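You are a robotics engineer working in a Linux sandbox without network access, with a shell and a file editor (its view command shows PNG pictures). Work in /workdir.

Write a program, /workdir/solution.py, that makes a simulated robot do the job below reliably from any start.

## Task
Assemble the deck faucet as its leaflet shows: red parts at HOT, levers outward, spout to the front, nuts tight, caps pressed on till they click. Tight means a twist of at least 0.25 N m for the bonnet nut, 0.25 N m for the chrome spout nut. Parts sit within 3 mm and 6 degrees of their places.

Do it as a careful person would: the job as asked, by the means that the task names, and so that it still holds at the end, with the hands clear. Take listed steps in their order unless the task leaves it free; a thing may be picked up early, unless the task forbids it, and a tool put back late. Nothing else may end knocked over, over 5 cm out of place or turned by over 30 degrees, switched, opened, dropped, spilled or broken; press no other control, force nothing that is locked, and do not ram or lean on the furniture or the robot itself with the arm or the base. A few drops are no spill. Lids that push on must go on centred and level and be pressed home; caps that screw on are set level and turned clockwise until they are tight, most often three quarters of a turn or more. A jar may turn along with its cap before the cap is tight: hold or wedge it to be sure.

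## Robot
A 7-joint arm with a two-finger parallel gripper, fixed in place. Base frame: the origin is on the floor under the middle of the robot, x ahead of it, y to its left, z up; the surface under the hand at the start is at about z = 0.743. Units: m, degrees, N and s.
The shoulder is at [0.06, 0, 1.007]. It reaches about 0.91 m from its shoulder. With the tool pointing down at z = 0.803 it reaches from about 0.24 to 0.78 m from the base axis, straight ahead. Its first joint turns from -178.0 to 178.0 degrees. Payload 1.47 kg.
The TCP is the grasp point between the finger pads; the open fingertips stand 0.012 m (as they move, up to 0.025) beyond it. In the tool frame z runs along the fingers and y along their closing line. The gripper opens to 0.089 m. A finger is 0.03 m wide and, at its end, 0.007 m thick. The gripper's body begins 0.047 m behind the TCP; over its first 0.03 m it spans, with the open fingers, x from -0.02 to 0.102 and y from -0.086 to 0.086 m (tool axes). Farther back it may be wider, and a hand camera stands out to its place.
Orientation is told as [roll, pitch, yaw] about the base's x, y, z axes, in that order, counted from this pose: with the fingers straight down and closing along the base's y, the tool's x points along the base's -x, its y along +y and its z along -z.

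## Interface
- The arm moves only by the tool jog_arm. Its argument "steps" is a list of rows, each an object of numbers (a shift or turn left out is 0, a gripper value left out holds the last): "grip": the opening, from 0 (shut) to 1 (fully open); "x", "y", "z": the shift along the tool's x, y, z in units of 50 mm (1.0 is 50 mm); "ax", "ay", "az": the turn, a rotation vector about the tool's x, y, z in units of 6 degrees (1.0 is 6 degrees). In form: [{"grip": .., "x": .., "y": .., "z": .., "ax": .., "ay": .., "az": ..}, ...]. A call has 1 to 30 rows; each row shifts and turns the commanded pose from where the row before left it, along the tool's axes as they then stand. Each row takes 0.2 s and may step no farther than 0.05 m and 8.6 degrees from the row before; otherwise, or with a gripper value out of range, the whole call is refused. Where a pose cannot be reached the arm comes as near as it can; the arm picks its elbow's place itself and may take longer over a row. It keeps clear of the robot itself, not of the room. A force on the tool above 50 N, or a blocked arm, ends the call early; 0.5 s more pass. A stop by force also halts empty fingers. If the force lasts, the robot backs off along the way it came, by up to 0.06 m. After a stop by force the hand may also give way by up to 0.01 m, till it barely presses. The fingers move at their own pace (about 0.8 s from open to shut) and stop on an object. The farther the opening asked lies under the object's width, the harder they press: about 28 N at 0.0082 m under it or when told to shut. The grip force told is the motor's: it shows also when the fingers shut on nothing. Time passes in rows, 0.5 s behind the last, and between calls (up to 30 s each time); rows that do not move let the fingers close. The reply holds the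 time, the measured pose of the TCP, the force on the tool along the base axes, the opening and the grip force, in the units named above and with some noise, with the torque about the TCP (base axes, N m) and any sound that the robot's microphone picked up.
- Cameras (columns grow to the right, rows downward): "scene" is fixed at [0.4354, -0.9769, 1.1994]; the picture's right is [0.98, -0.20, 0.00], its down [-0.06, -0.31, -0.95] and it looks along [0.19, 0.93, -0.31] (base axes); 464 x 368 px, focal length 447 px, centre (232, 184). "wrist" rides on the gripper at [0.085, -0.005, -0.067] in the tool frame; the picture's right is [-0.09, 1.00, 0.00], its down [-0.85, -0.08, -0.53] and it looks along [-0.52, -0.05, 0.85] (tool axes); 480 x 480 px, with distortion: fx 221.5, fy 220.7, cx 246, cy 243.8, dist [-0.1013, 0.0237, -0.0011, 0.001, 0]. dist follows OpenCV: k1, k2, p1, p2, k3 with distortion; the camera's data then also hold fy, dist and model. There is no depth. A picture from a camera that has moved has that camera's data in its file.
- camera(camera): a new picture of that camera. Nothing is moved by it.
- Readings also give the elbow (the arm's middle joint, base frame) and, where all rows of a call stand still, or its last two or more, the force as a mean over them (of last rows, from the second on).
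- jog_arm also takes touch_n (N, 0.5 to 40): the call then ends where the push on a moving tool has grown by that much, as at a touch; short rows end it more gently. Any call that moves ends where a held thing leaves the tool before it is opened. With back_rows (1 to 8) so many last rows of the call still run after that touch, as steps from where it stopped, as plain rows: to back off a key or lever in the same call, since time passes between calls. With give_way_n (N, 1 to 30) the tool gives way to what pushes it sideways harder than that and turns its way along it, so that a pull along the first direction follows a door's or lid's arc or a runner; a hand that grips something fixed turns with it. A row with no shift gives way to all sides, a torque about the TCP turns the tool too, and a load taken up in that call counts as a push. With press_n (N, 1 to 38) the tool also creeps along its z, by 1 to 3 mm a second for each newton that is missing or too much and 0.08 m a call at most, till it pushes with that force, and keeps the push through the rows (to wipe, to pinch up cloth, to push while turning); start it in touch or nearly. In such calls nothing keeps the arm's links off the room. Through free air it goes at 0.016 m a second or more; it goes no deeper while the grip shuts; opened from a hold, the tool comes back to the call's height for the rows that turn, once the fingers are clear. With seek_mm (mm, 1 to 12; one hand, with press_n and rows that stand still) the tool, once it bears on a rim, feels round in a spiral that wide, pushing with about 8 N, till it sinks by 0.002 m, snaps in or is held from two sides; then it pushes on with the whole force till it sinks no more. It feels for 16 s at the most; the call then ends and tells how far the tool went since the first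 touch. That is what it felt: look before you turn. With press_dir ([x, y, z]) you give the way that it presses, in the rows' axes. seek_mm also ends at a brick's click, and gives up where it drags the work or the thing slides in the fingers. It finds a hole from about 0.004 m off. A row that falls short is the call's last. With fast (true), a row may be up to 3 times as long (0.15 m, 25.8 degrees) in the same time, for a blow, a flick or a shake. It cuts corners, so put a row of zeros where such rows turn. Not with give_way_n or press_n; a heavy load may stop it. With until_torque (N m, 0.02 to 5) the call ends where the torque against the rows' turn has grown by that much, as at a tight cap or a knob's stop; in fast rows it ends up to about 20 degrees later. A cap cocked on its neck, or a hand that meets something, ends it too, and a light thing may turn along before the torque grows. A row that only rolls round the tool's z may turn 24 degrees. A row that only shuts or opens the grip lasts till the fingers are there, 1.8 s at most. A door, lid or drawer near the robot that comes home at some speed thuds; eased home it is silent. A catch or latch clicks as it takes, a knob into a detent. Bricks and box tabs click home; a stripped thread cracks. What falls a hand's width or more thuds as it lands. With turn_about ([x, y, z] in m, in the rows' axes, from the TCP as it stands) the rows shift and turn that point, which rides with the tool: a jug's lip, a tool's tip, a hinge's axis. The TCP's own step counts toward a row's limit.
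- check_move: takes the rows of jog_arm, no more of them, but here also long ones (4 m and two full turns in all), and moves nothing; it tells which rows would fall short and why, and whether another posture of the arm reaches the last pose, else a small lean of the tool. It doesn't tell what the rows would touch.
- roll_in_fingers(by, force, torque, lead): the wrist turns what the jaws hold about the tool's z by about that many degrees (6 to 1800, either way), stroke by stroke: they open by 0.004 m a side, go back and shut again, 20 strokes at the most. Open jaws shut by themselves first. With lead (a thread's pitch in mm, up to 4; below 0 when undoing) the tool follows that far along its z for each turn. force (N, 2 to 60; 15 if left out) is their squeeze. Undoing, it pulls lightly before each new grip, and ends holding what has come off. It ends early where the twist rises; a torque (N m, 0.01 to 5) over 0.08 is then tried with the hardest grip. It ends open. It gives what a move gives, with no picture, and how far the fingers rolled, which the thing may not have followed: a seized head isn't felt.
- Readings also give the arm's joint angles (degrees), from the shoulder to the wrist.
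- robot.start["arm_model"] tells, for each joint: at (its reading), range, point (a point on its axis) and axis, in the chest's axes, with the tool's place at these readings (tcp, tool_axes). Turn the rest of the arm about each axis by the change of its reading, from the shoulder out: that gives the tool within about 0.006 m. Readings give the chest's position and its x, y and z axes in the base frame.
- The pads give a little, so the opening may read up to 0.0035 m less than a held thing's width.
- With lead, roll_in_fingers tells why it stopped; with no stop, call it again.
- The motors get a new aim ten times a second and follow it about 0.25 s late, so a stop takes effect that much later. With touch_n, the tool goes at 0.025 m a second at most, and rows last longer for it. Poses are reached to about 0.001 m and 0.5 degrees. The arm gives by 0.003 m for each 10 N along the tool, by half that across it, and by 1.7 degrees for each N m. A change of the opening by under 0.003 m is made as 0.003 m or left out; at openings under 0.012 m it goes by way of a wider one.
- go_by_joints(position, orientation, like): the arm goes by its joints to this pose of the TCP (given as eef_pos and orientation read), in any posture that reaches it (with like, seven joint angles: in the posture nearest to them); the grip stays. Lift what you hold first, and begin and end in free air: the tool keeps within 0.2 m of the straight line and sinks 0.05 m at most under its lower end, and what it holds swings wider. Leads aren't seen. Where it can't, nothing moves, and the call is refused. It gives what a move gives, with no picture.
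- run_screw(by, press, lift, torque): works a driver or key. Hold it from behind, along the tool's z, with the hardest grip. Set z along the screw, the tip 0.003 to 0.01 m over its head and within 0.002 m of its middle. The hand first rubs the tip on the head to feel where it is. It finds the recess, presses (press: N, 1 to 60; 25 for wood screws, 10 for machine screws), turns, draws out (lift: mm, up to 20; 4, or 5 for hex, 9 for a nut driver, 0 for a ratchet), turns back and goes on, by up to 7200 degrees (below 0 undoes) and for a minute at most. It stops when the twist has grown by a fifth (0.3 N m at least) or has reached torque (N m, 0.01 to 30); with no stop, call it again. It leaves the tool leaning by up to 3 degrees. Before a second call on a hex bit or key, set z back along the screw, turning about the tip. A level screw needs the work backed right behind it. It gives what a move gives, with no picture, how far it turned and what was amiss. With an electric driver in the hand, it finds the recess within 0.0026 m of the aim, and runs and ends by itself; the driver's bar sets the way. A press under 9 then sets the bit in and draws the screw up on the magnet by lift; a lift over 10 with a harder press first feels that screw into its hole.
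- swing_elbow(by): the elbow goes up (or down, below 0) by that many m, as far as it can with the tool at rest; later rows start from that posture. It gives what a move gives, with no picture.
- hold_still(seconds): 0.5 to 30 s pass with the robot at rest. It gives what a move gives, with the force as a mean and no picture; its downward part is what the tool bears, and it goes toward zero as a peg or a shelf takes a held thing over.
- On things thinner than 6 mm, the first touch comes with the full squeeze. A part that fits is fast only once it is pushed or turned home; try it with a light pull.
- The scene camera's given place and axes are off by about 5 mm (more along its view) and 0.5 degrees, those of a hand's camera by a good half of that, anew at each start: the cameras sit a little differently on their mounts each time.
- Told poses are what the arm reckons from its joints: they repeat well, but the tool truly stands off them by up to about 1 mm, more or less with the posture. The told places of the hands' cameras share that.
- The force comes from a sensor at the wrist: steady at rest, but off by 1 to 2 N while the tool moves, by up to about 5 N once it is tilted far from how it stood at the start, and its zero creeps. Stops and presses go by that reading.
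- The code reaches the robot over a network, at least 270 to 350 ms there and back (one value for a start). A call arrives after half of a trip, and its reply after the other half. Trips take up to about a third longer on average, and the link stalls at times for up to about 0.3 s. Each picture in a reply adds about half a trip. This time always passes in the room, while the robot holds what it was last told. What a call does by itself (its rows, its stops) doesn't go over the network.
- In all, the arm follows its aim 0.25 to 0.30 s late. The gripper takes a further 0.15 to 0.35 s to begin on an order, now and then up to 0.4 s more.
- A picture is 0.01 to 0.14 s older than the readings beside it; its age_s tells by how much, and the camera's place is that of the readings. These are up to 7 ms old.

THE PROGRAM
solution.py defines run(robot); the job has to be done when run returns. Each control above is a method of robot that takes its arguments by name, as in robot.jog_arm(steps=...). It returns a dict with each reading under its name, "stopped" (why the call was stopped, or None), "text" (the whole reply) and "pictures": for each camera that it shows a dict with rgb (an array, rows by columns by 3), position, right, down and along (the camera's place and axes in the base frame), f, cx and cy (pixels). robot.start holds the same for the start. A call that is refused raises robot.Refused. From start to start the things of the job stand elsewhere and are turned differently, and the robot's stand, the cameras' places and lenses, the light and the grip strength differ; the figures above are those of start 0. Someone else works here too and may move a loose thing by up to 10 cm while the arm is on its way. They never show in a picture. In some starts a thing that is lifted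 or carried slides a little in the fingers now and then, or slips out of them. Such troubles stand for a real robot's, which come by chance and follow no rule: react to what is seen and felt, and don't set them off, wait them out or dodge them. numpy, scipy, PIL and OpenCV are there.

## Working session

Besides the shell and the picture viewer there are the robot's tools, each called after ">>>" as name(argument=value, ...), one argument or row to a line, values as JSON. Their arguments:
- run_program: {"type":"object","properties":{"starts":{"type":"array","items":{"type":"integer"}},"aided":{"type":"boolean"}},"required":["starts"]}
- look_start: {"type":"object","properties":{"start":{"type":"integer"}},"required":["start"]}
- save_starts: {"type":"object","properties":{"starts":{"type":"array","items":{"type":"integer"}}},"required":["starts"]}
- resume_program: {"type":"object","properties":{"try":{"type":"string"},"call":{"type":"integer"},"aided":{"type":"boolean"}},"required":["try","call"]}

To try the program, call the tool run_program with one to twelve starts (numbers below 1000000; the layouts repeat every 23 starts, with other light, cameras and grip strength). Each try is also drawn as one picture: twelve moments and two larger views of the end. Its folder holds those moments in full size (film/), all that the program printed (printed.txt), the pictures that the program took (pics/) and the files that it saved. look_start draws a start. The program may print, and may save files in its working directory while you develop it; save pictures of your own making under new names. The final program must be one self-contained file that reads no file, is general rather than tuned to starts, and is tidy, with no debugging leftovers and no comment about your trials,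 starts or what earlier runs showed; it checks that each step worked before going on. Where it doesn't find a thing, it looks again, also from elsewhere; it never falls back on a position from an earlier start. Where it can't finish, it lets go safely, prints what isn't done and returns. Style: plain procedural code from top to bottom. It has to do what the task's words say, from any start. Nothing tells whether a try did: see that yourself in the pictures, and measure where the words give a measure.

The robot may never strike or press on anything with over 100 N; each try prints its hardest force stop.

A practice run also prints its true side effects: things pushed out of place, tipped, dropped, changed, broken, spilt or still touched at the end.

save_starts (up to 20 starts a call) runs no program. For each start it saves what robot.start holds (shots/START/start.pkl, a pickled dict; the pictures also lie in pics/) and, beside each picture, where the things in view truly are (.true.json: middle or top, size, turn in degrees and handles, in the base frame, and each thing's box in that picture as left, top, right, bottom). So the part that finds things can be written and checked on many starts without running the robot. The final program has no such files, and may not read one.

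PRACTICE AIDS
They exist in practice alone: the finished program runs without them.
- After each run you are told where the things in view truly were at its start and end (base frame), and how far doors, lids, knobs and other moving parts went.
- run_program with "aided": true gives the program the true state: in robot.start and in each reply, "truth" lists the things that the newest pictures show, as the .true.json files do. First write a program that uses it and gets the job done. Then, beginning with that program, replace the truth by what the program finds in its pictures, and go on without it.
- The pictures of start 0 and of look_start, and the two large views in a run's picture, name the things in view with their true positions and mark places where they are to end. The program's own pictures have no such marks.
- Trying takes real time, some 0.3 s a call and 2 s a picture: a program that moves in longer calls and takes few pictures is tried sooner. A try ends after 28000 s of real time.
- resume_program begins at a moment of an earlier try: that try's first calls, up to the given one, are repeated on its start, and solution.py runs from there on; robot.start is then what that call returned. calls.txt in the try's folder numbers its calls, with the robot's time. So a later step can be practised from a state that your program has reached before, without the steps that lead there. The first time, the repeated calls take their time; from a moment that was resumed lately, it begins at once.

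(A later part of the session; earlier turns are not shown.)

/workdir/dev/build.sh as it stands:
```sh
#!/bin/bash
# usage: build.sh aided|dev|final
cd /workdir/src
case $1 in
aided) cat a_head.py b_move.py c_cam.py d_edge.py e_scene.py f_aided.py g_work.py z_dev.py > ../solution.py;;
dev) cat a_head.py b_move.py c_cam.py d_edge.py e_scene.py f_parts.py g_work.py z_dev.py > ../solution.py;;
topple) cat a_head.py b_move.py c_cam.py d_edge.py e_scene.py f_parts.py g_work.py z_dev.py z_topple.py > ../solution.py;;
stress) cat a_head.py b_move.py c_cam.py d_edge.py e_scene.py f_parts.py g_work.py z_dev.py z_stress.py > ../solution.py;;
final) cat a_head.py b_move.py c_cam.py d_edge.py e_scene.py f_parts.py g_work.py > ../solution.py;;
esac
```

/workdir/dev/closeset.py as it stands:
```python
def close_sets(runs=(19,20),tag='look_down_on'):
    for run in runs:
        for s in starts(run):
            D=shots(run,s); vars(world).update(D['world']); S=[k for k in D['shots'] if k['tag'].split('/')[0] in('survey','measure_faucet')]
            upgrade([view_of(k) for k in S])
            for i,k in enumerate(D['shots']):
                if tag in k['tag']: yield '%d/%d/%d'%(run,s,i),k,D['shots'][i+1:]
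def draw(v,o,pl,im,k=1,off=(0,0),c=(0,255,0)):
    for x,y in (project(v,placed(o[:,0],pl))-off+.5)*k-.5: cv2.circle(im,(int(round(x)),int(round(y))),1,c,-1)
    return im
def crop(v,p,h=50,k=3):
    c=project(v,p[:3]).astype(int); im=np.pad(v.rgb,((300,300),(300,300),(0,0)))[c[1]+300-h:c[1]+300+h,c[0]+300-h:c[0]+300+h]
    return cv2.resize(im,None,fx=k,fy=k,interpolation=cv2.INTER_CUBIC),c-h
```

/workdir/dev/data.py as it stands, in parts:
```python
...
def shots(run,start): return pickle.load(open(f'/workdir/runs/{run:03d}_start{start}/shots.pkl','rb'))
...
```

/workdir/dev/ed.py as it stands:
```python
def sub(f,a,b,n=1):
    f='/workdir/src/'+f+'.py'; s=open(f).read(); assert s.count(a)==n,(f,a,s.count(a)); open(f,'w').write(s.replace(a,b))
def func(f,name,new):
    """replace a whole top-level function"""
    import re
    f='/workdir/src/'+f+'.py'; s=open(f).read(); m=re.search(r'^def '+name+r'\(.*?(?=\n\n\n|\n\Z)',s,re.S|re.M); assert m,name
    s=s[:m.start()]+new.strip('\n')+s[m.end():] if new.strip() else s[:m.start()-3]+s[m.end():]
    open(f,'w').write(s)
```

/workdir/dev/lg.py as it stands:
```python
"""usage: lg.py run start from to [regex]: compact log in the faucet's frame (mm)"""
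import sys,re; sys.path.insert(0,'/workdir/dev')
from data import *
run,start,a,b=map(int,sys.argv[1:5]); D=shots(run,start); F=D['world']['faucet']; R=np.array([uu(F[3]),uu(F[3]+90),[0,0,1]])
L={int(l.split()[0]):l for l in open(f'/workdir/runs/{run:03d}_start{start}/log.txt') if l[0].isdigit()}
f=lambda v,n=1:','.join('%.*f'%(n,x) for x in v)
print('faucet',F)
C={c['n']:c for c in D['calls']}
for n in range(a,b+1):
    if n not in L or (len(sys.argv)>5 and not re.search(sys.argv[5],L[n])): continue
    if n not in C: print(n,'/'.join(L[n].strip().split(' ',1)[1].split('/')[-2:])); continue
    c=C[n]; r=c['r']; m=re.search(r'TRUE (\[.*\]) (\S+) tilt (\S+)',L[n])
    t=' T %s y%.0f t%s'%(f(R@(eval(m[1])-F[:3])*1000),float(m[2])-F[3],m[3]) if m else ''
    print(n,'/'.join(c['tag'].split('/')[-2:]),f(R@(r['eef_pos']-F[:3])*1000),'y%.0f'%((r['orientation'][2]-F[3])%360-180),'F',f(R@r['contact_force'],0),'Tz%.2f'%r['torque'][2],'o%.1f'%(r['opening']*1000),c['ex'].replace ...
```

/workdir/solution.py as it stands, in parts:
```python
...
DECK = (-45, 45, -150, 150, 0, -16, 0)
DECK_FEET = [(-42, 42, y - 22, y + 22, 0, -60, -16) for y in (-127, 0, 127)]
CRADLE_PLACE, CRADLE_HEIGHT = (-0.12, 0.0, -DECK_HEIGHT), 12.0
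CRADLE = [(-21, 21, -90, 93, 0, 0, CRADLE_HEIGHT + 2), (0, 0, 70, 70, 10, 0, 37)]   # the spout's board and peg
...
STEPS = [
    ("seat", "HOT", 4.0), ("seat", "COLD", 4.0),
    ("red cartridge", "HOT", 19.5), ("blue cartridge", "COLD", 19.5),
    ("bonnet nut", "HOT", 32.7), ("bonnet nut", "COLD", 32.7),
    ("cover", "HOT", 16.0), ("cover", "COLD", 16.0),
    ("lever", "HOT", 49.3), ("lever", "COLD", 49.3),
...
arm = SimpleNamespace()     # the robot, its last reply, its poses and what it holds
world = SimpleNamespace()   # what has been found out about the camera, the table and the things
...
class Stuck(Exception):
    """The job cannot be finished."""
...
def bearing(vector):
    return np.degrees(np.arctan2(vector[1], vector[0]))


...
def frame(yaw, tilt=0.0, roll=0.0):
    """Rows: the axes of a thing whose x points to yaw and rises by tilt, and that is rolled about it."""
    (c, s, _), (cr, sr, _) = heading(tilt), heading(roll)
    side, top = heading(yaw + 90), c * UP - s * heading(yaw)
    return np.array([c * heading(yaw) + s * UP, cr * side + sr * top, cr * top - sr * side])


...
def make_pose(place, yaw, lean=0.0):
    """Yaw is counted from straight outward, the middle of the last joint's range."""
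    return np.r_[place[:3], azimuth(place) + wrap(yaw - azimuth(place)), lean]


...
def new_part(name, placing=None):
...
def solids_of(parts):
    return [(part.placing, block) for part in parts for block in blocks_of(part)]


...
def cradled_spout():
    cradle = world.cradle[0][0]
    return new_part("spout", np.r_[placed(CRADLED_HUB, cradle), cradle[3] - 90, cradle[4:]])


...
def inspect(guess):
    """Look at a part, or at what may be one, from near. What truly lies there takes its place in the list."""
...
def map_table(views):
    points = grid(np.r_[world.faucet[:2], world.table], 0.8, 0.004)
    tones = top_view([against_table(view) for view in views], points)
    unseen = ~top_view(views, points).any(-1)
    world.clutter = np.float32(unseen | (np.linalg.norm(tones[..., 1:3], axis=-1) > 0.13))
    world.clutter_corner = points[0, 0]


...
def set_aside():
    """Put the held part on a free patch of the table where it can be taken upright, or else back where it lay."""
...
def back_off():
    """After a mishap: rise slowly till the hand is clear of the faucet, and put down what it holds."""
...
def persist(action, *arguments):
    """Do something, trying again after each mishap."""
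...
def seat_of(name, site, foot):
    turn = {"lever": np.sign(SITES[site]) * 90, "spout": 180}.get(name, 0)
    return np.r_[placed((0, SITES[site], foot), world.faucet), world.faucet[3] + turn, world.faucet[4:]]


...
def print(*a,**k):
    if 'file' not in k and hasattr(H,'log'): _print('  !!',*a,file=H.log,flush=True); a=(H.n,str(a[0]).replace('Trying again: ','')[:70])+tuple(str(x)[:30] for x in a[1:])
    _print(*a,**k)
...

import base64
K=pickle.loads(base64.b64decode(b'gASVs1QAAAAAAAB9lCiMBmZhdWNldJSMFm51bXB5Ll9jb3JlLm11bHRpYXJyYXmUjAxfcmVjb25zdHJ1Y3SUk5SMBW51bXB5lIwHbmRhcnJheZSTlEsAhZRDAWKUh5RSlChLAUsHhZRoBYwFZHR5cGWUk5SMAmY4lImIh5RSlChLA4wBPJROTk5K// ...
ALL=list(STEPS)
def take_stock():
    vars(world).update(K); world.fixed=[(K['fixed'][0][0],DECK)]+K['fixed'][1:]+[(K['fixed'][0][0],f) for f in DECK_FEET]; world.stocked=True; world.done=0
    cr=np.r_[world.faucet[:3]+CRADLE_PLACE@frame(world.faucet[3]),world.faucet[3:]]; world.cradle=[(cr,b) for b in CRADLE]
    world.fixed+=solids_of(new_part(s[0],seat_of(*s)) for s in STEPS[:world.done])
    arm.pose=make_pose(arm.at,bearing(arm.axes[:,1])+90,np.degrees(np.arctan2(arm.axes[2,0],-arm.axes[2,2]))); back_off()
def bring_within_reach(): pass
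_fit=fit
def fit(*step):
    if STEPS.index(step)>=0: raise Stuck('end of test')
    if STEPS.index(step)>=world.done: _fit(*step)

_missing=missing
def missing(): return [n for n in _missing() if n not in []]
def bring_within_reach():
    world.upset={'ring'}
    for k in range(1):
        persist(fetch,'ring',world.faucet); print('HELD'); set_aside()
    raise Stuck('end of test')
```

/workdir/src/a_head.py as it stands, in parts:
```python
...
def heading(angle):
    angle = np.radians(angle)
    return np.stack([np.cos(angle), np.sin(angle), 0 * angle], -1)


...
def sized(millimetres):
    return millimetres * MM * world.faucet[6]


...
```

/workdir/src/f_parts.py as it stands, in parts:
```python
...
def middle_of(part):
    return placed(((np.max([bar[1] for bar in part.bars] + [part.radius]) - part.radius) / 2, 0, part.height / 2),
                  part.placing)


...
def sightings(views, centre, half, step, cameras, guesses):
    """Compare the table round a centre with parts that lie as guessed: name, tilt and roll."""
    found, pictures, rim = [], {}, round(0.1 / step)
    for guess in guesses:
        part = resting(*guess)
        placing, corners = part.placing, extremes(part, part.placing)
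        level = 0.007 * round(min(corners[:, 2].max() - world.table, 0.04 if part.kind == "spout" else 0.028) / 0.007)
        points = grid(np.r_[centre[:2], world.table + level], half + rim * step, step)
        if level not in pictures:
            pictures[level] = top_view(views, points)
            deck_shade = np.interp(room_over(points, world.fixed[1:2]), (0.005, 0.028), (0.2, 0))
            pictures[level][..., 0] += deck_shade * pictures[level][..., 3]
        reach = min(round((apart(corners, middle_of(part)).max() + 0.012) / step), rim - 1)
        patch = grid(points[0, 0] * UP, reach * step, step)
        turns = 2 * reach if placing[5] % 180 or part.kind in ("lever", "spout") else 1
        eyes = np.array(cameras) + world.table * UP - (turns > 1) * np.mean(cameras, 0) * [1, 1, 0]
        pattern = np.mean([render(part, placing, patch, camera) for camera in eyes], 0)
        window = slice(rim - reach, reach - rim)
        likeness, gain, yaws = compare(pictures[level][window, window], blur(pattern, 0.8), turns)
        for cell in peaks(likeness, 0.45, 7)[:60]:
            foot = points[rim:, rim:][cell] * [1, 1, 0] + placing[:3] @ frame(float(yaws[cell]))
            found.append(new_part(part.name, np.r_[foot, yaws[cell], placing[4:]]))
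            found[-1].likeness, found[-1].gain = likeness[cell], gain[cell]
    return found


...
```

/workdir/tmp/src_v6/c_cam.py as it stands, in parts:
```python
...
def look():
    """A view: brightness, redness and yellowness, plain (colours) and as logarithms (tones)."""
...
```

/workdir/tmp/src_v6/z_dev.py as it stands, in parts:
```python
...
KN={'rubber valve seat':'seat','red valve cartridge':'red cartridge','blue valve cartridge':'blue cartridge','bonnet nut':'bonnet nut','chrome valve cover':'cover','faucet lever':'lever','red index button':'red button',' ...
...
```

```bash
cd /workdir && cat > dev/resume.py <<'E'
"""resume.py run:start:call:done:stop[:part] ...: dev build that goes on from earlier tries' knowledge"""
import sys,os,base64; sys.path.insert(0,'/workdir/dev')
from data import *
KK=[]
for a in sys.argv[1:]:
    a=a.split(':'); run,start,call,done,stop=map(int,a[:5])
    S=shots(run,start); W=S['world']
    K={k:W[k] for k in ('faucet','mount','table','wood','paper','upset','clutter_corner')}; K['fixed']=W['fixed'][:7]; K['clutter']=np.packbits(W['clutter']>0.5,axis=1); K['n']=W['clutter'].shape[1]
    K.update(done=done,stop=stop,only=a[5].replace('_',' ') if len(a)>5 else None,at=[c for c in S['calls'] if c['n']<=call][-1]['r']['eef_pos']); KK.append(K); del S
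os.system('/workdir/dev/build.sh dev')
open('/workdir/solution.py','a').write('''
import base64
KK=pickle.loads(base64.b64decode(%r))
def take_stock():
    K=min(KK,key=lambda K:np.linalg.norm(arm.at-K['at']))
    K['clutter']=np.float32(np.unpackbits(K['clutter'],axis=1)[:,:K['n']])
    vars(world).update(K); world.fixed=[(K['fixed'][0][0],DECK)]+K['fixed'][1:]+[(K['fixed'][0][0],f) for f in DECK_FEET]; world.stocked=True
    cr=np.r_[world.faucet[:3]+CRADLE_PLACE@frame(world.faucet[3]),world.faucet[3:]]; world.cradle=[(cr,b) for b in CRADLE]
    world.fixed+=solids_of(new_part(s[0],seat_of(*s)) for s in STEPS[:world.done])
    arm.pose=make_pose(arm.at,bearing(arm.axes[:,1])+90,np.degrees(np.arctan2(arm.axes[2,0],-arm.axes[2,2]))); back_off()
    if world.done<14 and world.only!='spout': inspect(cradled_spout())
def bring_within_reach():
    if world.only:
        world.upset={world.only}
        persist(fetch,world.only,world.faucet); print('HELD'); set_aside()
        raise Stuck('end of test')
_fit=fit
def fit(*step):
    if STEPS.index(step)>=world.stop: raise Stuck('end of test')
    if STEPS.index(step)>=world.done: _fit(*step)
'''%(base64.b64encode(pickle.dumps(KK))))
E
python3 dev/lg.py 39 77 860 872 | cut -c1-150; python3 dev/resume.py 39:76:265:2:3:red_cartridge 39:77:451:4:5:bonnet_nut 30:45:269:2:3:red_cartridge
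```

```text
faucet [  0.6433  -0.2062   0.7973 -10.5268   0.       0.       0.9934]
860 take/feel_towards -85.8,205.6,-32.4 y10 F 1,1,-0 Tz-0.02 o33.1  T -85.2,205.1,-54.3 y-52 t0
861 close_on/set_grip -85.8,205.6,-32.3 y10 F 1,1,-0 Tz-0.01 o21.5  T -85.2,205.1,-54.3 y-52 t0
862 take/move -85.9,205.5,-10.4 y10 F 0,1,-0 Tz-0.01 o21.5  T -86.2,204.9,-32.3 y-52 t0
863 set_on/travel -26.1,138.7,121.2 y3 F 0,1,-1 Tz-0.01 o41.3  T -43.5,188.4,-54.3 y46 t180
864 set_on/travel -26.0,138.8,121.5 y3 F 0,1,-0 Tz-0.02 o41.3  T -43.5,188.4,-54.3 y46 t180
865 back_off -26.0,138.8,121.4 y3 F 0,1,-0 Tz-0.02 o41.3 
866 look_from/travel -260.9,-366.4,301.1 y-53 F 0,0,-0 Tz-0.04 o88.5 
867 find_missing/look_from picture 235
868 look_from/travel -113.0,-202.1,299.9 y-31 F 1,1,-0 Tz-0.05 o88.5 
869 find_missing/look_from picture 236
870 look_from/travel -38.2,6.6,299.7 y-9 F 0,1,-0 Tz-0.05 o88.5 
871 find_missing/look_from picture 237
872 look_from/travel -47.0,227.2,300.1 y13 F 0,1,-0 Tz-0.03 o88.5 
```

>>> resume_program(
  try="039_start76",
  call=265,
  aided=true,
)

```text
start 76: the program ran to its end; ended at 997 s after 148 calls; force stops 0; side effects: none; picture: runs/043_start76/film.png
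truly, at the start (base frame, m): rubber valve seat middle [0.536, 0.174, 0.744], turned -94.0 degrees; red valve cartridge middle [0.682, -0.201, 0.763], turned -55.0 degrees; chrome valve cover middle [0.689, 0.192, 0.752], turned -111.0 degrees; faucet lever middle [0.624, 0.363, 0.744], turned -20.0 degrees; white bearing ring middle [0.479, 0.111, 0.74], turned -120.0 degrees; rubber valve seat middle [0.714, -0.256, 0.744], turned -98.0 degrees; blue valve cartridge middle [0.613, 0.161, 0.763], turned -140.0 degrees; chrome valve cover middle [0.754, -0.293, 0.752], turned -65.0 degrees; faucet lever middle [0.638, -0.441, 0.744], turned 12.0 degrees; white bearing ring middle [0.498, -0.16, 0.74], turned -45.0 degrees; swing spout middle [0.533, -0.038, 0.771], turned 6.0 degrees; bonnet nut middle [0.578, 0.199, 0.744], turned -53.0 degrees; red index button middle [0.582, 0.272, 0.742], turned -64.0 degrees; bonnet nut middle [0.669, -0.269, 0.744], turned -69.0 degrees; blue index button middle [0.648, -0.335, 0.742], turned -64.0 degrees; chrome spout nut middle [0.808, 0.235, 0.742], turned -97.0 degrees
truly, at the end (base frame, m): rubber valve seat middle [0.641, 0.074, 0.808], turned -83.0 degrees; red valve cartridge middle [0.474, 0.244, 0.763], turned -109.0 degrees; chrome valve cover middle [0.689, 0.192, 0.752], turned -111.0 degrees; faucet lever middle [0.624, 0.363, 0.744], turned -20.0 degrees; white bearing ring middle [0.479, 0.111, 0.74], turned -120.0 degrees; rubber valve seat middle [0.885, -0.515, 0.744], turned 108.0 degrees; blue valve cartridge middle [0.613, 0.161, 0.763], turned -140.0 degrees; chrome valve cover middle [0.466, -0.258, 0.752], turned -75.0 degrees; faucet lever middle [0.638, -0.441, 0.744], turned 12.0 degrees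; white bearing ring middle [0.498, -0.16, 0.74], turned -45.0 degrees; swing spout middle [0.531, -0.038, 0.771], turned 4.0 degrees; bonnet nut middle [0.578, 0.199, 0.744], turned -53.0 degrees; red index button middle [0.582, 0.272, 0.742], turned -64.0 degrees; bonnet nut middle [0.669, -0.269, 0.744], turned -69.0 degrees; blue index button middle [0.648, -0.335, 0.742], turned -64.0 degrees; chrome spout nut middle [0.662, 0.274, 0.742], turned -90.0 degrees
50 the red cartridge is not where it was.
78 the hand cannot get at the red cartridge.
140 HELD
144 Stopped: end of test. Not done: red cartridge at HOT, blue car
```

>>> resume_program(
  try="039_start77",
  call=451,
  aided=true,
)

```text
start 77: the program ran to its end; ended at 1356 s after 141 calls; force stops 0; side effects: none; picture: runs/044_start77/film.png
truly, at the start (base frame, m): rubber valve seat middle [0.533, 0.05, 0.745], turned -101.0 degrees; red valve cartridge middle [0.726, 0.127, 0.764], turned -76.0 degrees; chrome valve cover middle [0.758, -0.049, 0.753], turned -73.0 degrees; faucet lever middle [0.659, 0.186, 0.745], turned 8.0 degrees; white bearing ring middle [0.523, -0.027, 0.741], turned -86.0 degrees; rubber valve seat middle [0.651, 0.042, 0.745], turned -99.0 degrees; blue valve cartridge middle [0.664, -0.402, 0.764], turned -131.0 degrees; chrome valve cover middle [0.649, -0.526, 0.753], turned -89.0 degrees; faucet lever middle [0.537, -0.529, 0.745], turned -27.0 degrees; white bearing ring middle [0.54, -0.319, 0.741], turned -95.0 degrees; swing spout middle [0.526, -0.182, 0.772], turned -11.0 degrees; bonnet nut middle [0.609, -0.385, 0.744], turned -125.0 degrees; red index button middle [0.597, 0.011, 0.743], turned -63.0 degrees; bonnet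 nut middle [0.468, -0.423, 0.744], turned -127.0 degrees; blue index button middle [0.583, -0.48, 0.743], turned -127.0 degrees; chrome spout nut middle [0.869, 0.013, 0.743], turned -150.0 degrees
truly, at the end (base frame, m): red valve cartridge middle [0.662, -0.108, 0.843], turned -100.0 degrees; chrome valve cover middle [0.758, -0.049, 0.753], turned -73.0 degrees; faucet lever middle [0.659, 0.186, 0.745], turned 8.0 degrees; white bearing ring middle [0.523, -0.027, 0.741], turned -86.0 degrees; blue valve cartridge middle [0.625, -0.305, 0.843], turned -100.0 degrees; chrome valve cover middle [0.412, -0.511, 0.753], turned -103.0 degrees; faucet lever middle [0.537, -0.529, 0.745], turned -27.0 degrees; white bearing ring middle [0.54, -0.319, 0.741], turned -95.0 degrees; swing spout middle [0.526, -0.182, 0.772], turned -11.0 degrees; bonnet nut middle [0.553, -0.264, 0.757], turned -170.0 degrees; red index button middle [0.597, 0.011, 0.743], turned -63.0 degrees; bonnet nut middle [0.468, -0.423, 0.744], turned -127.0 degrees; blue index button middle [0.583, -0.48, 0.743], turned -127.0 degrees; chrome spout nut middle [0.719, 0.052, 0.743], turned -147.0 degrees; black dome cap middle [0.547, -0.415, 0.745], turned -101.0 degrees; faucet leaflet middle [0.841, -0.341, 0.873], turned -101.0 degrees
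53 the hand cannot get at the bonnet nut.
78 the fingers met something over the bonnet nut.
85 the fingers met something over the bonnet nut.
95 the hand cannot get at the bonnet nut.
120 the fingers met something over the bonnet nut.
127 the fingers met something over the bonnet nut.
137 the hand cannot get at the bonnet nut.
137 Stopped: it failed too often. Not done: bonnet nut at HOT, bonnet nut
```

>>> resume_program(
  try="030_start45",
  call=269,
  aided=true,
)

```text
start 45: the program ran to its end; ended at 1007 s after 158 calls; force stops 0; side effects: none; picture: runs/045_start45/film.png
truly, at the start (base frame, m): rubber valve seat middle [0.611, 0.1, 0.745], turned -77.0 degrees; red valve cartridge middle [0.635, -0.309, 0.763], turned -99.0 degrees; chrome valve cover middle [0.726, 0.067, 0.752], turned -81.0 degrees; faucet lever middle [0.599, 0.246, 0.745], turned -11.0 degrees; white bearing ring middle [0.601, -0.004, 0.741], turned -109.0 degrees; rubber valve seat middle [0.442, -0.292, 0.745], turned -64.0 degrees; blue valve cartridge middle [0.671, 0.086, 0.763], turned -106.0 degrees; chrome valve cover middle [0.709, -0.439, 0.752], turned -121.0 degrees; faucet lever middle [0.73, -0.535, 0.745], turned 35.0 degrees; white bearing ring middle [0.446, -0.2, 0.741], turned -88.0 degrees; swing spout middle [0.531, -0.133, 0.772], turned -6.0 degrees; bonnet nut middle [0.737, -0.006, 0.744], turned -111.0 degrees; red index button middle [0.553, -0.443, 0.743], turned -68.0 degrees; bonnet nut middle [0.59, -0.501, 0.744], turned -100.0 degrees; blue index button middle [0.672, 0.145, 0.743], turned -96.0 degrees; chrome spout nut middle [0.756, 0.135, 0.743], turned -57.0 degrees
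truly, at the end (base frame, m): rubber valve seat middle [0.66, -0.047, 0.808], turned -101.0 degrees; red valve cartridge middle [0.611, -0.2, 0.747], turned -23.0 degrees; chrome valve cover middle [0.726, 0.067, 0.752], turned -81.0 degrees; faucet lever middle [0.599, 0.246, 0.745], turned -11.0 degrees; white bearing ring middle [0.517, 0.056, 0.741], turned -101.0 degrees; rubber valve seat middle [0.64, -0.246, 0.808], turned -42.0 degrees; blue valve cartridge middle [0.671, 0.086, 0.763], turned -106.0 degrees; chrome valve cover middle [0.52, -0.321, 0.752], turned -122.0 degrees; faucet lever middle [0.4, -0.582, 0.745], turned 11.0 degrees; white bearing ring middle [0.446, -0.2, 0.741], turned -88.0 degrees; swing spout middle [0.529, -0.133, 0.772], turned -7.0 degrees; bonnet nut middle [0.737, -0.006, 0.744], turned -111.0 degrees; red index button middle [0.43, -0.395, 0.743], turned -99.0 degrees; bonnet nut middle [0.529, -0.452, 0.744], turned -98.0 degrees; blue index button middle [0.672, 0.145, 0.743], turned -96.0 degrees; chrome spout nut middle [0.756, 0.135, 0.743], turned -57.0 degrees
154 Stopped: the red cartridge was not found. Not done: red cartridge at HOT, blue car
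```

```bash
cd /workdir && python3 dev/lg.py 43 76 1 148 'drag|stand|tip_|lay_' | cut -c1-150; grep -n 'cartridge' runs/043_start76/log.txt | grep 'guess red' | cut -c1-200; echo; python3 dev/lg.py 44 77 44 98 'drag|take|close' | cut -c1-150; grep 'guess.*cartridge' runs/045_start45/log.txt | cut -c1-200 | head -20
```

```text
faucet [ 0.6527 -0.0263  0.7971  6.3496  0.      0.      0.9958]
72 drag_out/set_grip -152.9,63.3,58.6 y-7 F 0,0,-0 Tz-0.01 o0.0  T -56.2,52.8,-50.1 y6 t104
73 drag_out/travel -98.4,124.0,10.1 y0 F -0,0,-0 Tz0.01 o0.0  T -56.2,52.8,-50.1 y6 t104
74 drag_out/feel_towards -98.5,123.9,-3.7 y0 F 0,0,-0 Tz0.01 o0.0  T -56.2,52.8,-50.1 y6 t104
75 drag_out/feel_towards -64.2,29.2,-3.6 y0 F -0,1,-0 Tz0.01 o0.0  T -56.2,52.8,-50.1 y6 t104
76 drag_out/feel_towards -63.9,28.6,-12.3 y0 F -0,0,0 Tz0.01 o0.0  T -56.2,52.8,-49.1 y-3 t96
77 take/drag_out -95.9,120.8,-16.2 y0 F 1,-2,6 Tz-0.01 o0.0  T -89.0,147.0,-46.1 y-17 t77
78 drag_out/move -97.2,122.8,-0.1 y0 F -0,0,-0 Tz0.00 o0.0  T -89.1,155.1,-50.1 y10 t104
118 stand_up/travel -148.1,287.2,-9.3 y24 F -0,0,-1 Tz0.01 o25.1  T -136.2,292.2,-34.1 y-52 t104
119 lay_down/feel_towards -147.8,287.7,-26.4 y24 F -0,0,0 Tz0.01 o25.1 row 14: touch T -136.1,293.1,-51.1 y-52 t104
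120 lay_down/move -147.8,287.9,-25.3 y24 F -0,1,-1 Tz0.01 o25.1  T -136.1,293.1,-50.1 y-52 t104
121 lay_down/set_grip -147.7,287.9,-25.2 y24 F -0,0,-0 Tz0.01 o30.4  T -136.1,293.1,-51.1 y-52 t104
122 stand_up/tip_over -135.7,293.4,-28.8 y24 F -0,0,-0 Tz0.07 o30.4  T -136.1,293.1,-51.1 y-52 t104
123 tip_over/set_grip -135.8,293.4,-29.0 y24 F -0,0,-0 Tz0.07 o25.1  T -136.1,293.1,-51.1 y-52 t104
124 stand_up/tip_over -166.6,279.0,-11.5 y24 F -0,0,-1 Tz-0.16 o25.1  T -147.8,287.4,-8.1 y-111 t3
125 lay_down/feel_towards -166.9,279.2,-36.4 y24 F 0,0,0 Tz-0.16 o25.1 row 20: touch T -147.8,287.4,-33.1 y-110 t3
126 lay_down/move -166.9,279.2,-36.4 y24 F 0,1,0 Tz-0.17 o25.1  T -147.8,287.4,-33.1 y-110 t3
127 lay_down/set_grip -166.9,279.2,-36.4 y24 F -0,1,-0 Tz-0.17 o30.4  T -148.9,286.5,-34.1 y-111 t0
128 stand_up/set_grip -166.9,279.2,-36.4 y24 F -0,1,0 Tz-0.17 o47.5  T -148.9,286.5,-34.1 y-111 t0
129 stand_up/move -166.8,279.3,24.2 y24 F -0,1,-0 Tz-0.17 o47.5  T -148.9,286.5,-34.1 y-111 t0
29:  guess red button 0.93 [0.58  0.274] -> red button r0 m1.94 l0.96 q0.75 e17 [ 2. -1.] | red cartridge r0 m1.16 l0.70 q0.21 e-4 [ 3. -4.]
62:  guess red cartridge 0.73 [ 0.588 -0.006] -> red cartridge r106 m1.53 l0.72 q0.41 e14 [ 1. -1.] | red cartridge r0 m0.95 l0.55 q0.30 e4 [ 5. 30.]
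65:  guess red cartridge 0.72 [ 0.589 -0.007] -> red cartridge r106 m1.49 l0.69 q0.40 e12 [-3. -0.] | red cartridge r0 m1.00 l0.55 q0.29 e3 [ 2. 31.]
86:  guess red cartridge 0.73 [ 0.588 -0.006] -> red cartridge r106 m1.53 l0.72 q0.41 e14 [ 1. -1.] | red cartridge r0 m0.98 l0.56 q0.31 e5 [ 5. 30.]
89:  guess red cartridge 0.72 [ 0.589 -0.007] -> red cartridge r106 m1.53 l0.70 q0.46 e16 [1. 0.] | red cartridge r0 m0.92 l0.50 q0.33 e6 [ 2. 31.]
117:  guess red cartridge 0.87 [0.548 0.091] -> red cartridge r106 m1.65 l0.82 q0.45 e18 [-1.  0.] | red cartridge r0 m0.87 l0.51 q0.27 e2 [-0. 23.]
120:  guess red cartridge 0.82 [0.547 0.091] -> red cartridge r106 m1.67 l0.84 q0.46 e19 [ 0. -0.] | red cartridge r0 m0.86 l0.51 q0.24 e0 [-0. 23.]
135:  guess red cartridge 0.84 [0.475 0.243] -> red cartridge r106 m1.63 l0.82 q0.42 e21 [ 0. -1.] | red cartridge r0 m0.97 l0.54 q0.28 e3 [-5. 18.]
161:  guess red cartridge 0.00 [0.474 0.243] -> red cartridge r0 m1.78 l0.81 q0.74 e54 [-1. -1.] | red cartridge r106 m0.76 l0.57 q0.17 e-8 [ 2. 19.]

faucet [  0.6433  -0.2062   0.7973 -10.5268   0.       0.       0.9934]
47 drag_out/set_grip -146.6,-45.5,53.3 y-17 F 0,0,-0 Tz-0.02 o0.0  T -78.5,-66.3,-40.3 y-158 t90
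48 drag_out/travel -72.3,-73.6,22.8 y-0 F -0,-0,-0 Tz-0.01 o0.0  T -78.5,-66.3,-40.3 y-158 t90
49 drag_out/feel_towards -72.6,-73.5,8.8 y-0 F -0,0,-1 Tz-0.01 o0.0  T -78.5,-66.3,-40.3 y-158 t90
50 drag_out/feel_towards -79.0,-65.9,8.9 y0 F -0,0,-1 Tz-0.02 o0.0  T -78.5,-66.3,-40.3 y-158 t90
51 drag_out/feel_towards -78.1,-66.3,3.2 y0 F -0,0,-0 Tz-0.01 o0.0 row 9: touch T -79.5,-66.5,-41.3 y-158 t90
52 take/drag_out -72.7,-72.9,2.2 y-0 F -2,1,6 Tz-0.02 o0.0  T -73.3,-72.4,-41.3 y-159 t90
53 drag_out/move -73.6,-74.2,18.0 y-0 F -0,0,-1 Tz-0.02 o0.0  T -73.3,-72.4,-41.3 y-159 t90
75 take/travel -80.8,-63.9,14.8 y-46 F -1,0,-1 Tz-0.02 o51.5  T -73.3,-72.4,-41.3 y-159 t90
76 take/confirm picture 32
77 take/move -81.6,-64.1,7.6 y-46 F -1,0,-1 Tz0.00 o51.5  T -73.3,-72.4,-41.3 y-159 t90
78 take/feel_towards -80.8,-64.2,-7.0 y-46 F -1,0,-1 Tz-0.01 o51.5 row 7: touch T -73.3,-72.4,-41.3 y-159 t90
82 take/travel -82.4,-64.6,14.9 y-46 F -1,0,-1 Tz-0.01 o51.5  T -73.3,-72.4,-41.3 y-159 t90
83 take/confirm picture 34
84 take/move -81.6,-64.4,7.2 y-46 F -1,0,-1 Tz-0.01 o51.5  T -73.3,-72.4,-41.3 y-159 t90
85 take/feel_towards -81.2,-64.4,-7.0 y-46 F -1,0,-0 Tz0.00 o51.5 row 7: touch T -73.3,-72.4,-41.3 y-159 t90
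89 drag_out/set_grip -143.1,-51.3,53.7 y-18 F -1,0,-1 Tz-0.02 o0.0  T -73.3,-72.4,-41.3 y-159 t90
90 drag_out/travel -72.2,-62.4,22.8 y0 F -0,0,-1 Tz0.00 o0.0  T -73.3,-72.4,-41.3 y-159 t90
91 drag_out/feel_towards -72.5,-62.2,8.9 y0 F -0,0,-1 Tz0.00 o0.0  T -73.3,-72.4,-41.3 y-159 t90
92 drag_out/feel_towards -74.8,-72.6,9.2 y0 F -1,0,-1 Tz-0.02 o0.0  T -73.3,-72.4,-41.3 y-159 t90
93 drag_out/feel_towards -73.8,-72.6,2.4 y0 F -1,0,1 Tz-0.01 o0.0 row 11: touch T -73.3,-72.4,-41.3 y-159 t90
94 take/drag_out -70.5,-65.0,3.8 y-0 F -1,-1,7 Tz-0.01 o0.0  T -71.9,-69.1,-40.3 y-158 t98
95 drag_out/move -72.1,-63.0,18.2 y0 F -1,0,-0 Tz-0.01 o0.0  T -78.1,-74.3,-40.3 y-159 t90
  guess red button 0.95 [ 0.433 -0.394] -> red button r0 m1.96 l0.97 q0.78 e22 [-3. -1.] | red cartridge r0 m1.19 l0.74 q0.14 e-14 [-2. -0.]
  guess cap 0.94 [ 0.435 -0.494] -> cap r0 m1.95 l0.94 q0.82 e30 [-0. -2.] | blue cartridge r0 m1.07 l0.66 q0.32 e9 [-1. -2.]
  guess blue cartridge 0.79 [0.67  0.086] -> blue cartridge r0 m1.68 l0.71 q0.73 e59 [1. 0.]
  guess bonnet nut 0.78 [ 0.733 -0.004] -> bonnet nut r0 m1.75 l0.78 q0.74 e46 [ 5. -2.] | red cartridge r106 m0.76 l0.51 q0.17 e-9 [10. 17.]
  guess bonnet nut 0.77 [ 0.53  -0.449] -> bonnet nut r0 m1.81 l0.80 q0.83 e63 [-1. -3.] | red cartridge r106 m0.76 l0.53 q0.11 e-21 [ -1. -23.]
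  guess red cartridge 0.63 [ 0.595 -0.226] -> red cartridge r106 m1.24 l0.57 q0.15 e-9 [-8.  9.] | red cartridge r0 m0.95 l0.48 q0.20 e-4 [14. 28.]
  guess red cartridge 0.59 [0.736 0.018] -> 
  guess red cartridge 0.00 [ 0.597 -0.226] -> red cartridge r106 m1.24 l0.52 q0.23 e-1 [-11.   4.] | red cartridge r106 m1.07 l0.45 q0.21 e-3 [14. 29.]
  guess red cartridge 0.00 [ 0.601 -0.184] -> red cartridge r106 m1.33 l0.60 q0.25 e0 [-10. -34.] | red cartridge r0 m0.99 l0.51 q0.23 e-1 [  8. -14.]
  guess red cartridge 0.00 [ 0.61 -0.1 ] -> 
  guess red cartridge 0.00 [ 0.614 -0.057] -> 
  guess red cartridge 0.65 [ 0.595 -0.226] -> red cartridge r106 m1.28 l0.57 q0.22 e-2 [-8.  9.] | red cartridge r0 m0.93 l0.48 q0.21 e-4 [13. 27.]
  guess red cartridge 0.51 [ 0.564 -0.053] -> 
  guess red cartridge 0.00 [ 0.597 -0.226] -> red cartridge r106 m1.22 l0.52 q0.21 e-3 [-13.   6.] | red cartridge r106 m1.05 l0.46 q0.16 e-7 [11. 28.]
  guess red cartridge 0.00 [ 0.601 -0.184] -> red cartridge r106 m1.28 l0.59 q0.18 e-6 [-13. -33.] | red cartridge r0 m0.95 l0.49 q0.20 e-4 [  7. -15.]
  guess red cartridge 0.00 [ 0.61 -0.1 ] -> 
  guess red cartridge 0.00 [ 0.614 -0.057] -> 
  guess red cartridge 0.64 [ 0.595 -0.224] -> red cartridge r106 m1.26 l0.57 q0.18 e-7 [-9.  8.] | red cartridge r0 m0.95 l0.49 q0.20 e-4 [17. 22.]
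  guess red cartridge 0.00 [ 0.597 -0.226] -> red cartridge r106 m1.23 l0.51 q0.23 e-1 [-12.   4.] | red cartridge r106 m1.07 l0.46 q0.18 e-6 [12. 28.]
  guess red cartridge 0.00 [ 0.601 -0.184] -> red cartridge r106 m1.30 l0.60 q0.20 e-4 [-13. -33.] | red cartridge r0 m0.97 l0.50 q0.21 e-4 [ 11. -16.]
```

```bash
cd /workdir && cat dev/pics.py; grep -n 'picture' runs/045_start45/log.txt | sed -n '22,30p'; grep -n -B1 'guess red cartridge' runs/045_start45/log.txt | grep picture | head -6
```

```text
"""pics.py run:start:call ... : the pictures at these calls, with the part's outline"""
exec(open('dev/off.py').read()); exec(open('dev/closeset.py').read())
ims=[]; K=float(sys.argv[1])
for a in sys.argv[2:]:
    run,s,n=map(int,a.split(':')); D=shots(run,s); vars(world).update(D['world']); k=[k for k in D['shots'] if k['n']<=n][-1]; v=view_of(k)
    if K<=1 or not k['part']: ims.append(label(cv2.resize(v.rgb,(390,390)),a)); continue
    p=new_part(*k['part']); im,off=crop(v,middle_of(p),int(195/K),K); ims.append(label(draw(v,outline_of(p,p.placing,v),p.placing,im,K,off),a))
save(ims,min(4,len(ims)))
58:46 bring_within_reach/fetch/find_missing/search/inspect/look_down_on/look_from picture 21
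61:48 bring_within_reach/fetch/find_missing/search/inspect/look_down_on/look_from picture 22
67:53 bring_within_reach/fetch/find_missing/search/inspect/look_down_on/look_from picture 23
70:55 bring_within_reach/fetch/find_missing/inspect/look_down_on/look_from picture 24
76:60 bring_within_reach/fetch/find_missing/inspect/look_down_on/look_from picture 25
82:65 bring_within_reach/fetch/find_missing/inspect/look_down_on/look_from picture 26
88:70 bring_within_reach/fetch/find_missing/inspect/look_down_on/look_from picture 27
94:75 bring_within_reach/fetch/find_missing/look_from picture 28
96:77 bring_within_reach/fetch/find_missing/look_from picture 29
61-48 bring_within_reach/fetch/find_missing/search/inspect/look_down_on/look_from picture 22
67-53 bring_within_reach/fetch/find_missing/search/inspect/look_down_on/look_from picture 23
70-55 bring_within_reach/fetch/find_missing/inspect/look_down_on/look_from picture 24
76-60 bring_within_reach/fetch/find_missing/inspect/look_down_on/look_from picture 25
82-65 bring_within_reach/fetch/find_missing/inspect/look_down_on/look_from picture 26
88-70 bring_within_reach/fetch/find_missing/inspect/look_down_on/look_from picture 27
```

```bash
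cd /workdir && ls dev; grep -l 'def view_of\|def crop\|def draw' -r dev tmp 2>/dev/null; cat dev/closeset.py dev/top.py; grep -c . dev/reg.py dev/mc2.py
```

```text
build.sh
cal_test.py
cal_test2.py
closeset.py
data.py
drops.py
ed.py
end.py
gstat.py
guess.py
lg.py
lib0.py
lib1.py
lq.py
m1.py
m2.py
mc.py
mc2.py
mkclose.py
mklay.py
off.py
pics.py
plot_layouts.py
reg.py
reinspect.py
res.py
resume.py
sets.py
sheet.py
slips.py
sp.py
spots.py
stock.py
swing.py
top.py
tr.py
trouble.py
truth.py
vis0.py
where.py
dev/closeset.py
def close_sets(runs=(19,20),tag='look_down_on'):
    for run in runs:
        for s in starts(run):
            D=shots(run,s); vars(world).update(D['world']); S=[k for k in D['shots'] if k['tag'].split('/')[0] in('survey','measure_faucet')]
            upgrade([view_of(k) for k in S])
            for i,k in enumerate(D['shots']):
                if tag in k['tag']: yield '%d/%d/%d'%(run,s,i),k,D['shots'][i+1:]
def draw(v,o,pl,im,k=1,off=(0,0),c=(0,255,0)):
    for x,y in (project(v,placed(o[:,0],pl))-off+.5)*k-.5: cv2.circle(im,(int(round(x)),int(round(y))),1,c,-1)
    return im
def crop(v,p,h=50,k=3):
    c=project(v,p[:3]).astype(int); im=np.pad(v.rgb,((300,300),(300,300),(0,0)))[c[1]+300-h:c[1]+300+h,c[0]+300-h:c[0]+300+h]
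    return cv2.resize(im,None,fx=k,fy=k,interpolation=cv2.INTER_CUBIC),c-h
"""top.py run:start:call ... : inspect again, draw the best candidate"""
exec(open('dev/off.py').read()); exec(open('dev/closeset.py').read())
def DEBUG(g,f): H.found=sorted(f,key=lambda p:-p.merit)
ims=[]
for a in sys.argv[1:]:
    run,s,n=map(int,a.split(':')); D=shots(run,s); vars(world).update(D['world']); arm.shoulder=D['arm']['shoulder']; k=[k for k in D['shots'] if k['n']<=n][-1]; v=view_of(k)
    world.loose=[]; world.done=0; world.upset={k['part'][0]}; world.fixed=world.fixed[:10]
    if 'clutter' not in D['world']: world.clutter=np.zeros((9,9),np.float32); world.clutter_corner=np.zeros(3)
    look_down_on=lambda g:v; b=inspect(new_part(*k['part'])); p=H.found[0]
    print(a,b and b.name,' | '.join('%s t%d r%d m%.2f l%.2f q%.2f d%.2f'%(p.name,*p.placing[4:6],p.merit,p.likeness,p.sharpness,doubt(p)) for p in H.found[:2]),middle_of(p),p.placing[3].round(),[(t['centre'],t['yaw'],t['tilt']) for t in k['truth'] if KN.get(t['name'])==p.name and apart(np.array(t['centre']),p.placing)<0.06])
    im,off=crop(v,middle_of(p),78,2.5); ims+=[im.copy(),label(draw(v,outline_of(p,p.placing,v),p.placing,im,2.5,off),a)]
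save(ims,4)
dev/reg.py:26
dev/mc2.py:40
```

```bash
cd /workdir && cat >> dev/off.py <<'E'
class H: pass
def view_of(k):
    arm.robot=SimpleNamespace(camera=lambda camera:{'pictures':{'wrist':k['pic']}}); arm.at,arm.axes,arm.opening=k['p'],k['R'],k['opening']
    v=look(); v.rgb=k['pic']['rgb']; return v
arm.shoulder=np.array([0.06,0,1.007]); arm.held=None
E
cat dev/reg.py; python3 dev/top.py 45:45:46 45:45:53 45:45:55 44:77:46
```

```text
"""reg.py kinds-regex [python to exec]: inspect on the stored close views ('none' = no true part there)"""
import os; os.environ['OMP_NUM_THREADS']=os.environ['OPENBLAS_NUM_THREADS']='1'
exec(open('dev/off.py').read())
import collections,re,multiprocessing as mp; cv2.setNumThreads(0)
def DEBUG(g,f): H.found=sorted(f,key=lambda p:-p.merit)
if len(sys.argv)>2: exec(sys.argv[2])
SETS=pickle.load(open('tmp/close.pkl','rb'))
def one(i):
    global look_down_on
    run,s,W,A,K=SETS[i]; vars(world).update(W); world.done=0; world.stocked=False; world.upset=W.get('upset',set()); arm.shoulder=A['shoulder']; out=[]
    if 'clutter' not in W: world.clutter=np.zeros((9,9),np.float32); world.clutter_corner=np.zeros(3)
    if run in(25,26,27) and not os.environ.get('TOP'): return []
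    for k in K:
        g=new_part(*k['part']); T=[t for t in k['truth'] if t['name'] in KN and apart(np.array(t['centre']),middle_of(g))<0.03]
        T=T and min(T,key=lambda t:apart(np.array(t['centre']),middle_of(g))); name=KN[T['name']] if T else 'none'
        if not re.search(sys.argv[1],name): continue
        world.loose=[]; v=view_of(k); look_down_on=lambda g:v; b=inspect(g)
        F=H.found; mine=[p for p in F if p.name==name]; other=[p for p in F if p.name!=name]
        out.append((name+'~'*bool(T and T['tilt']>20),'%d:%d:%d'%(run,s,k['n']),b and b.name,(mine[0].merit if mine else 0)-(other[0].merit if other else 0),(mine or other or [0])[0] and (mine or other)[0].likeness+(mine or other)[0].sharpness,mine and mine[0].likeness or 0,b and T and apart(b.placing,tplacing(T))*1000 or 0))
    return out
R=collections.defaultdict(list)
for o in mp.Pool(2).map(one,range(len(SETS)),1):
    for x in o: R[x[0]].append(x)
for n,v in sorted(R.items()):
    a=np.array([x[3:] for x in v],float); bad=[x[1:3] for x in v if (x[2] or 'none')!=n.strip('~')]
    print(n,len(v),'margin',np.sort(a[:,0])[:3].round(2),'l+q',(np.sort(a[:,1])[:3] if n!='none' else np.sort(a[:,1])[-5:]).round(2),'l %.2f'%a[:,2].mean(),'err %.1f/%.1f'%(a[:,3].mean(),a[:,3].max()),bad)
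45:45:46 bonnet nut bonnet nut t0 r0 m1.81 l0.80 q0.83 d0.00 | bonnet nut t0 r180 m1.52 l0.77 q0.36 d0.00 [ 0.5293 -0.4516  0.7443] -0.0 [([0.529, -0.452, 0.744], -98.0, 0)]
45:45:53 bonnet nut bonnet nut t0 r0 m1.72 l0.81 q0.61 d0.00 | red cartridge t0 r106 m0.79 l0.53 q0.15 d0.00 [ 0.7374 -0.0055  0.7443] 0.0 [([0.737, -0.006, 0.744], -111.0, 0)]
45:45:55 None red cartridge t0 r106 m1.24 l0.52 q0.23 d0.00 | red cartridge t0 r106 m1.07 l0.45 q0.21 d0.00 [ 0.6042 -0.205   0.7475] 134.0 [([0.611, -0.2, 0.747], -23.0, 105)]
44:77:46 bonnet nut bonnet nut t0 r90 m1.71 l0.78 q0.66 d0.00 | lever t0 r0 m0.94 l0.52 q0.23 d0.00 [ 0.5536 -0.2566  0.757 ] 191.0 [([0.554, -0.257, 0.757], -169.0, 90)]
```

View /workdir/tmp/s.png

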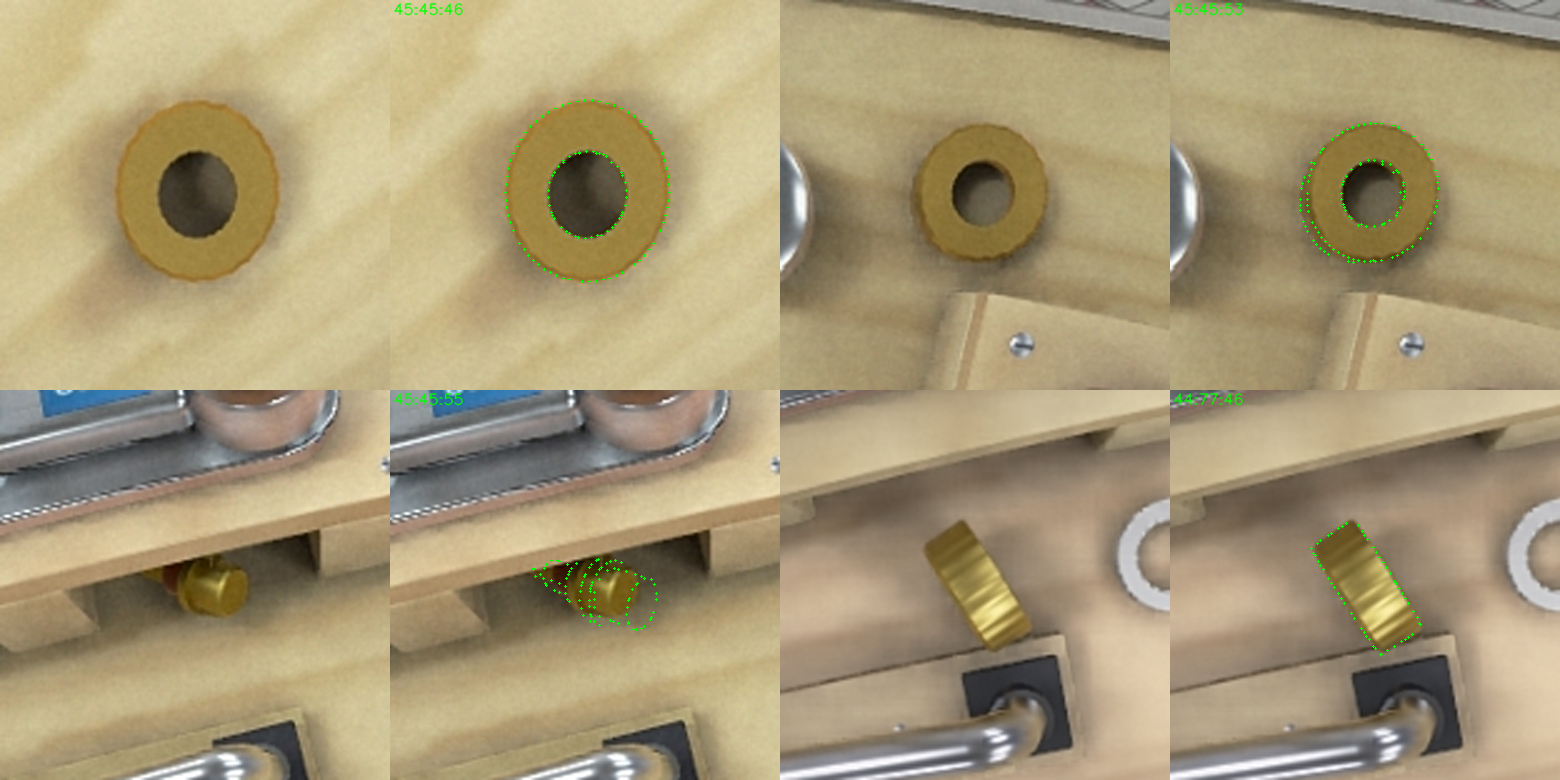

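```bash
cd /workdir && cat >> dev/off.py <<'E'
def tplacing(t):
    k=KN[t['name']]; c=np.r_[t['centre'][:2],t['centre'][2]-t['size'][2]/2]; y=t['yaw']
    if abs(c[2]-world.table)<0.0025: c[2]=world.table
    if k=='lever': c=c-sized(26.2)*heading(y)
    if k=='spout': y=y-90; c=c-sized(65.3)*heading(y)
    return np.r_[c,y,0,0,world.faucet[6]]
E
time TOP=1 python3 dev/reg.py . > tmp/reg0.txt; cut -c1-260 tmp/reg0.txt
cat > tmp/e.py <<'E'
exec(open('dev/ed.py').read())
sub('f_parts','''        level = 0.007 * round(min(corners[:, 2].max() - world.table, 0.04 if part.kind == "spout" else 0.028) / 0.007)
''','''        widest = middle_of(part)[2] if placing[5] % 180 else corners[:, 2].max()
        level = 0.007 * round(min(widest - world.table, 0.04 if part.kind == "spout" else 0.028) / 0.007)
''')
E
python3 tmp/e.py; python3 dev/top.py 45:45:48 45:45:55 45:45:60 43:76:50
```

```text
45:45:48 None red cartridge t0 r106 m1.30 l0.56 q0.29 d0.00 | red cartridge t0 r0 m0.94 l0.48 q0.20 d0.00 [ 0.6096 -0.1992  0.7475] 142.0 [([0.611, -0.2, 0.747], -23.0, 105)]
45:45:55 None red cartridge t0 r106 m1.33 l0.50 q0.45 d0.00 | red cartridge t0 r106 m1.07 l0.45 q0.24 d0.00 [ 0.6137 -0.2014  0.7475] 124.0 [([0.611, -0.2, 0.747], -23.0, 105)]
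45:45:60 None red cartridge t0 r106 m1.38 l0.60 q0.35 d0.00 | bonnet nut t0 r0 m1.04 l0.46 q0.21 d0.00 [ 0.6095 -0.1988  0.7475] 142.0 [([0.611, -0.2, 0.747], -23.0, 105)]
43:76:50 red cartridge red cartridge t0 r106 m1.59 l0.74 q0.50 d0.00 | red cartridge t0 r0 m0.96 l0.55 q0.29 d0.00 [0.5901 0.0187 0.7475] 177.0 [([0.591, 0.02, 0.747], 12.0, 104)]multiprocessing.pool.RemoteTraceback: 
"""
Traceback (most recent call last):
  File "/workdir/dev/reg.py", line 17, in one
    world.loose=[]; v=view_of(k); look_down_on=lambda g:v; b=inspect(g)
                                                             ~~~~~~~^^^
  File "<string>", line 933, in inspect
  File "<string>", line 915, in convincing
  File "<string>", line 908, in cradled_spout
IndexError: list index out of range
"""

The above exception was the direct cause of the following exception:

Traceback (most recent call last):
  File "/workdir/dev/reg.py", line 22, in <module>
    for o in mp.Pool(2).map(one,range(len(SETS)),1):
             ~~~~~~~~~~~~~~^^^^^^^^^^^^^^^^^^^^^^^^
IndexError: list index out of range

real	5m59.626s
user	11m25.162s
sys	0m9.277s
```

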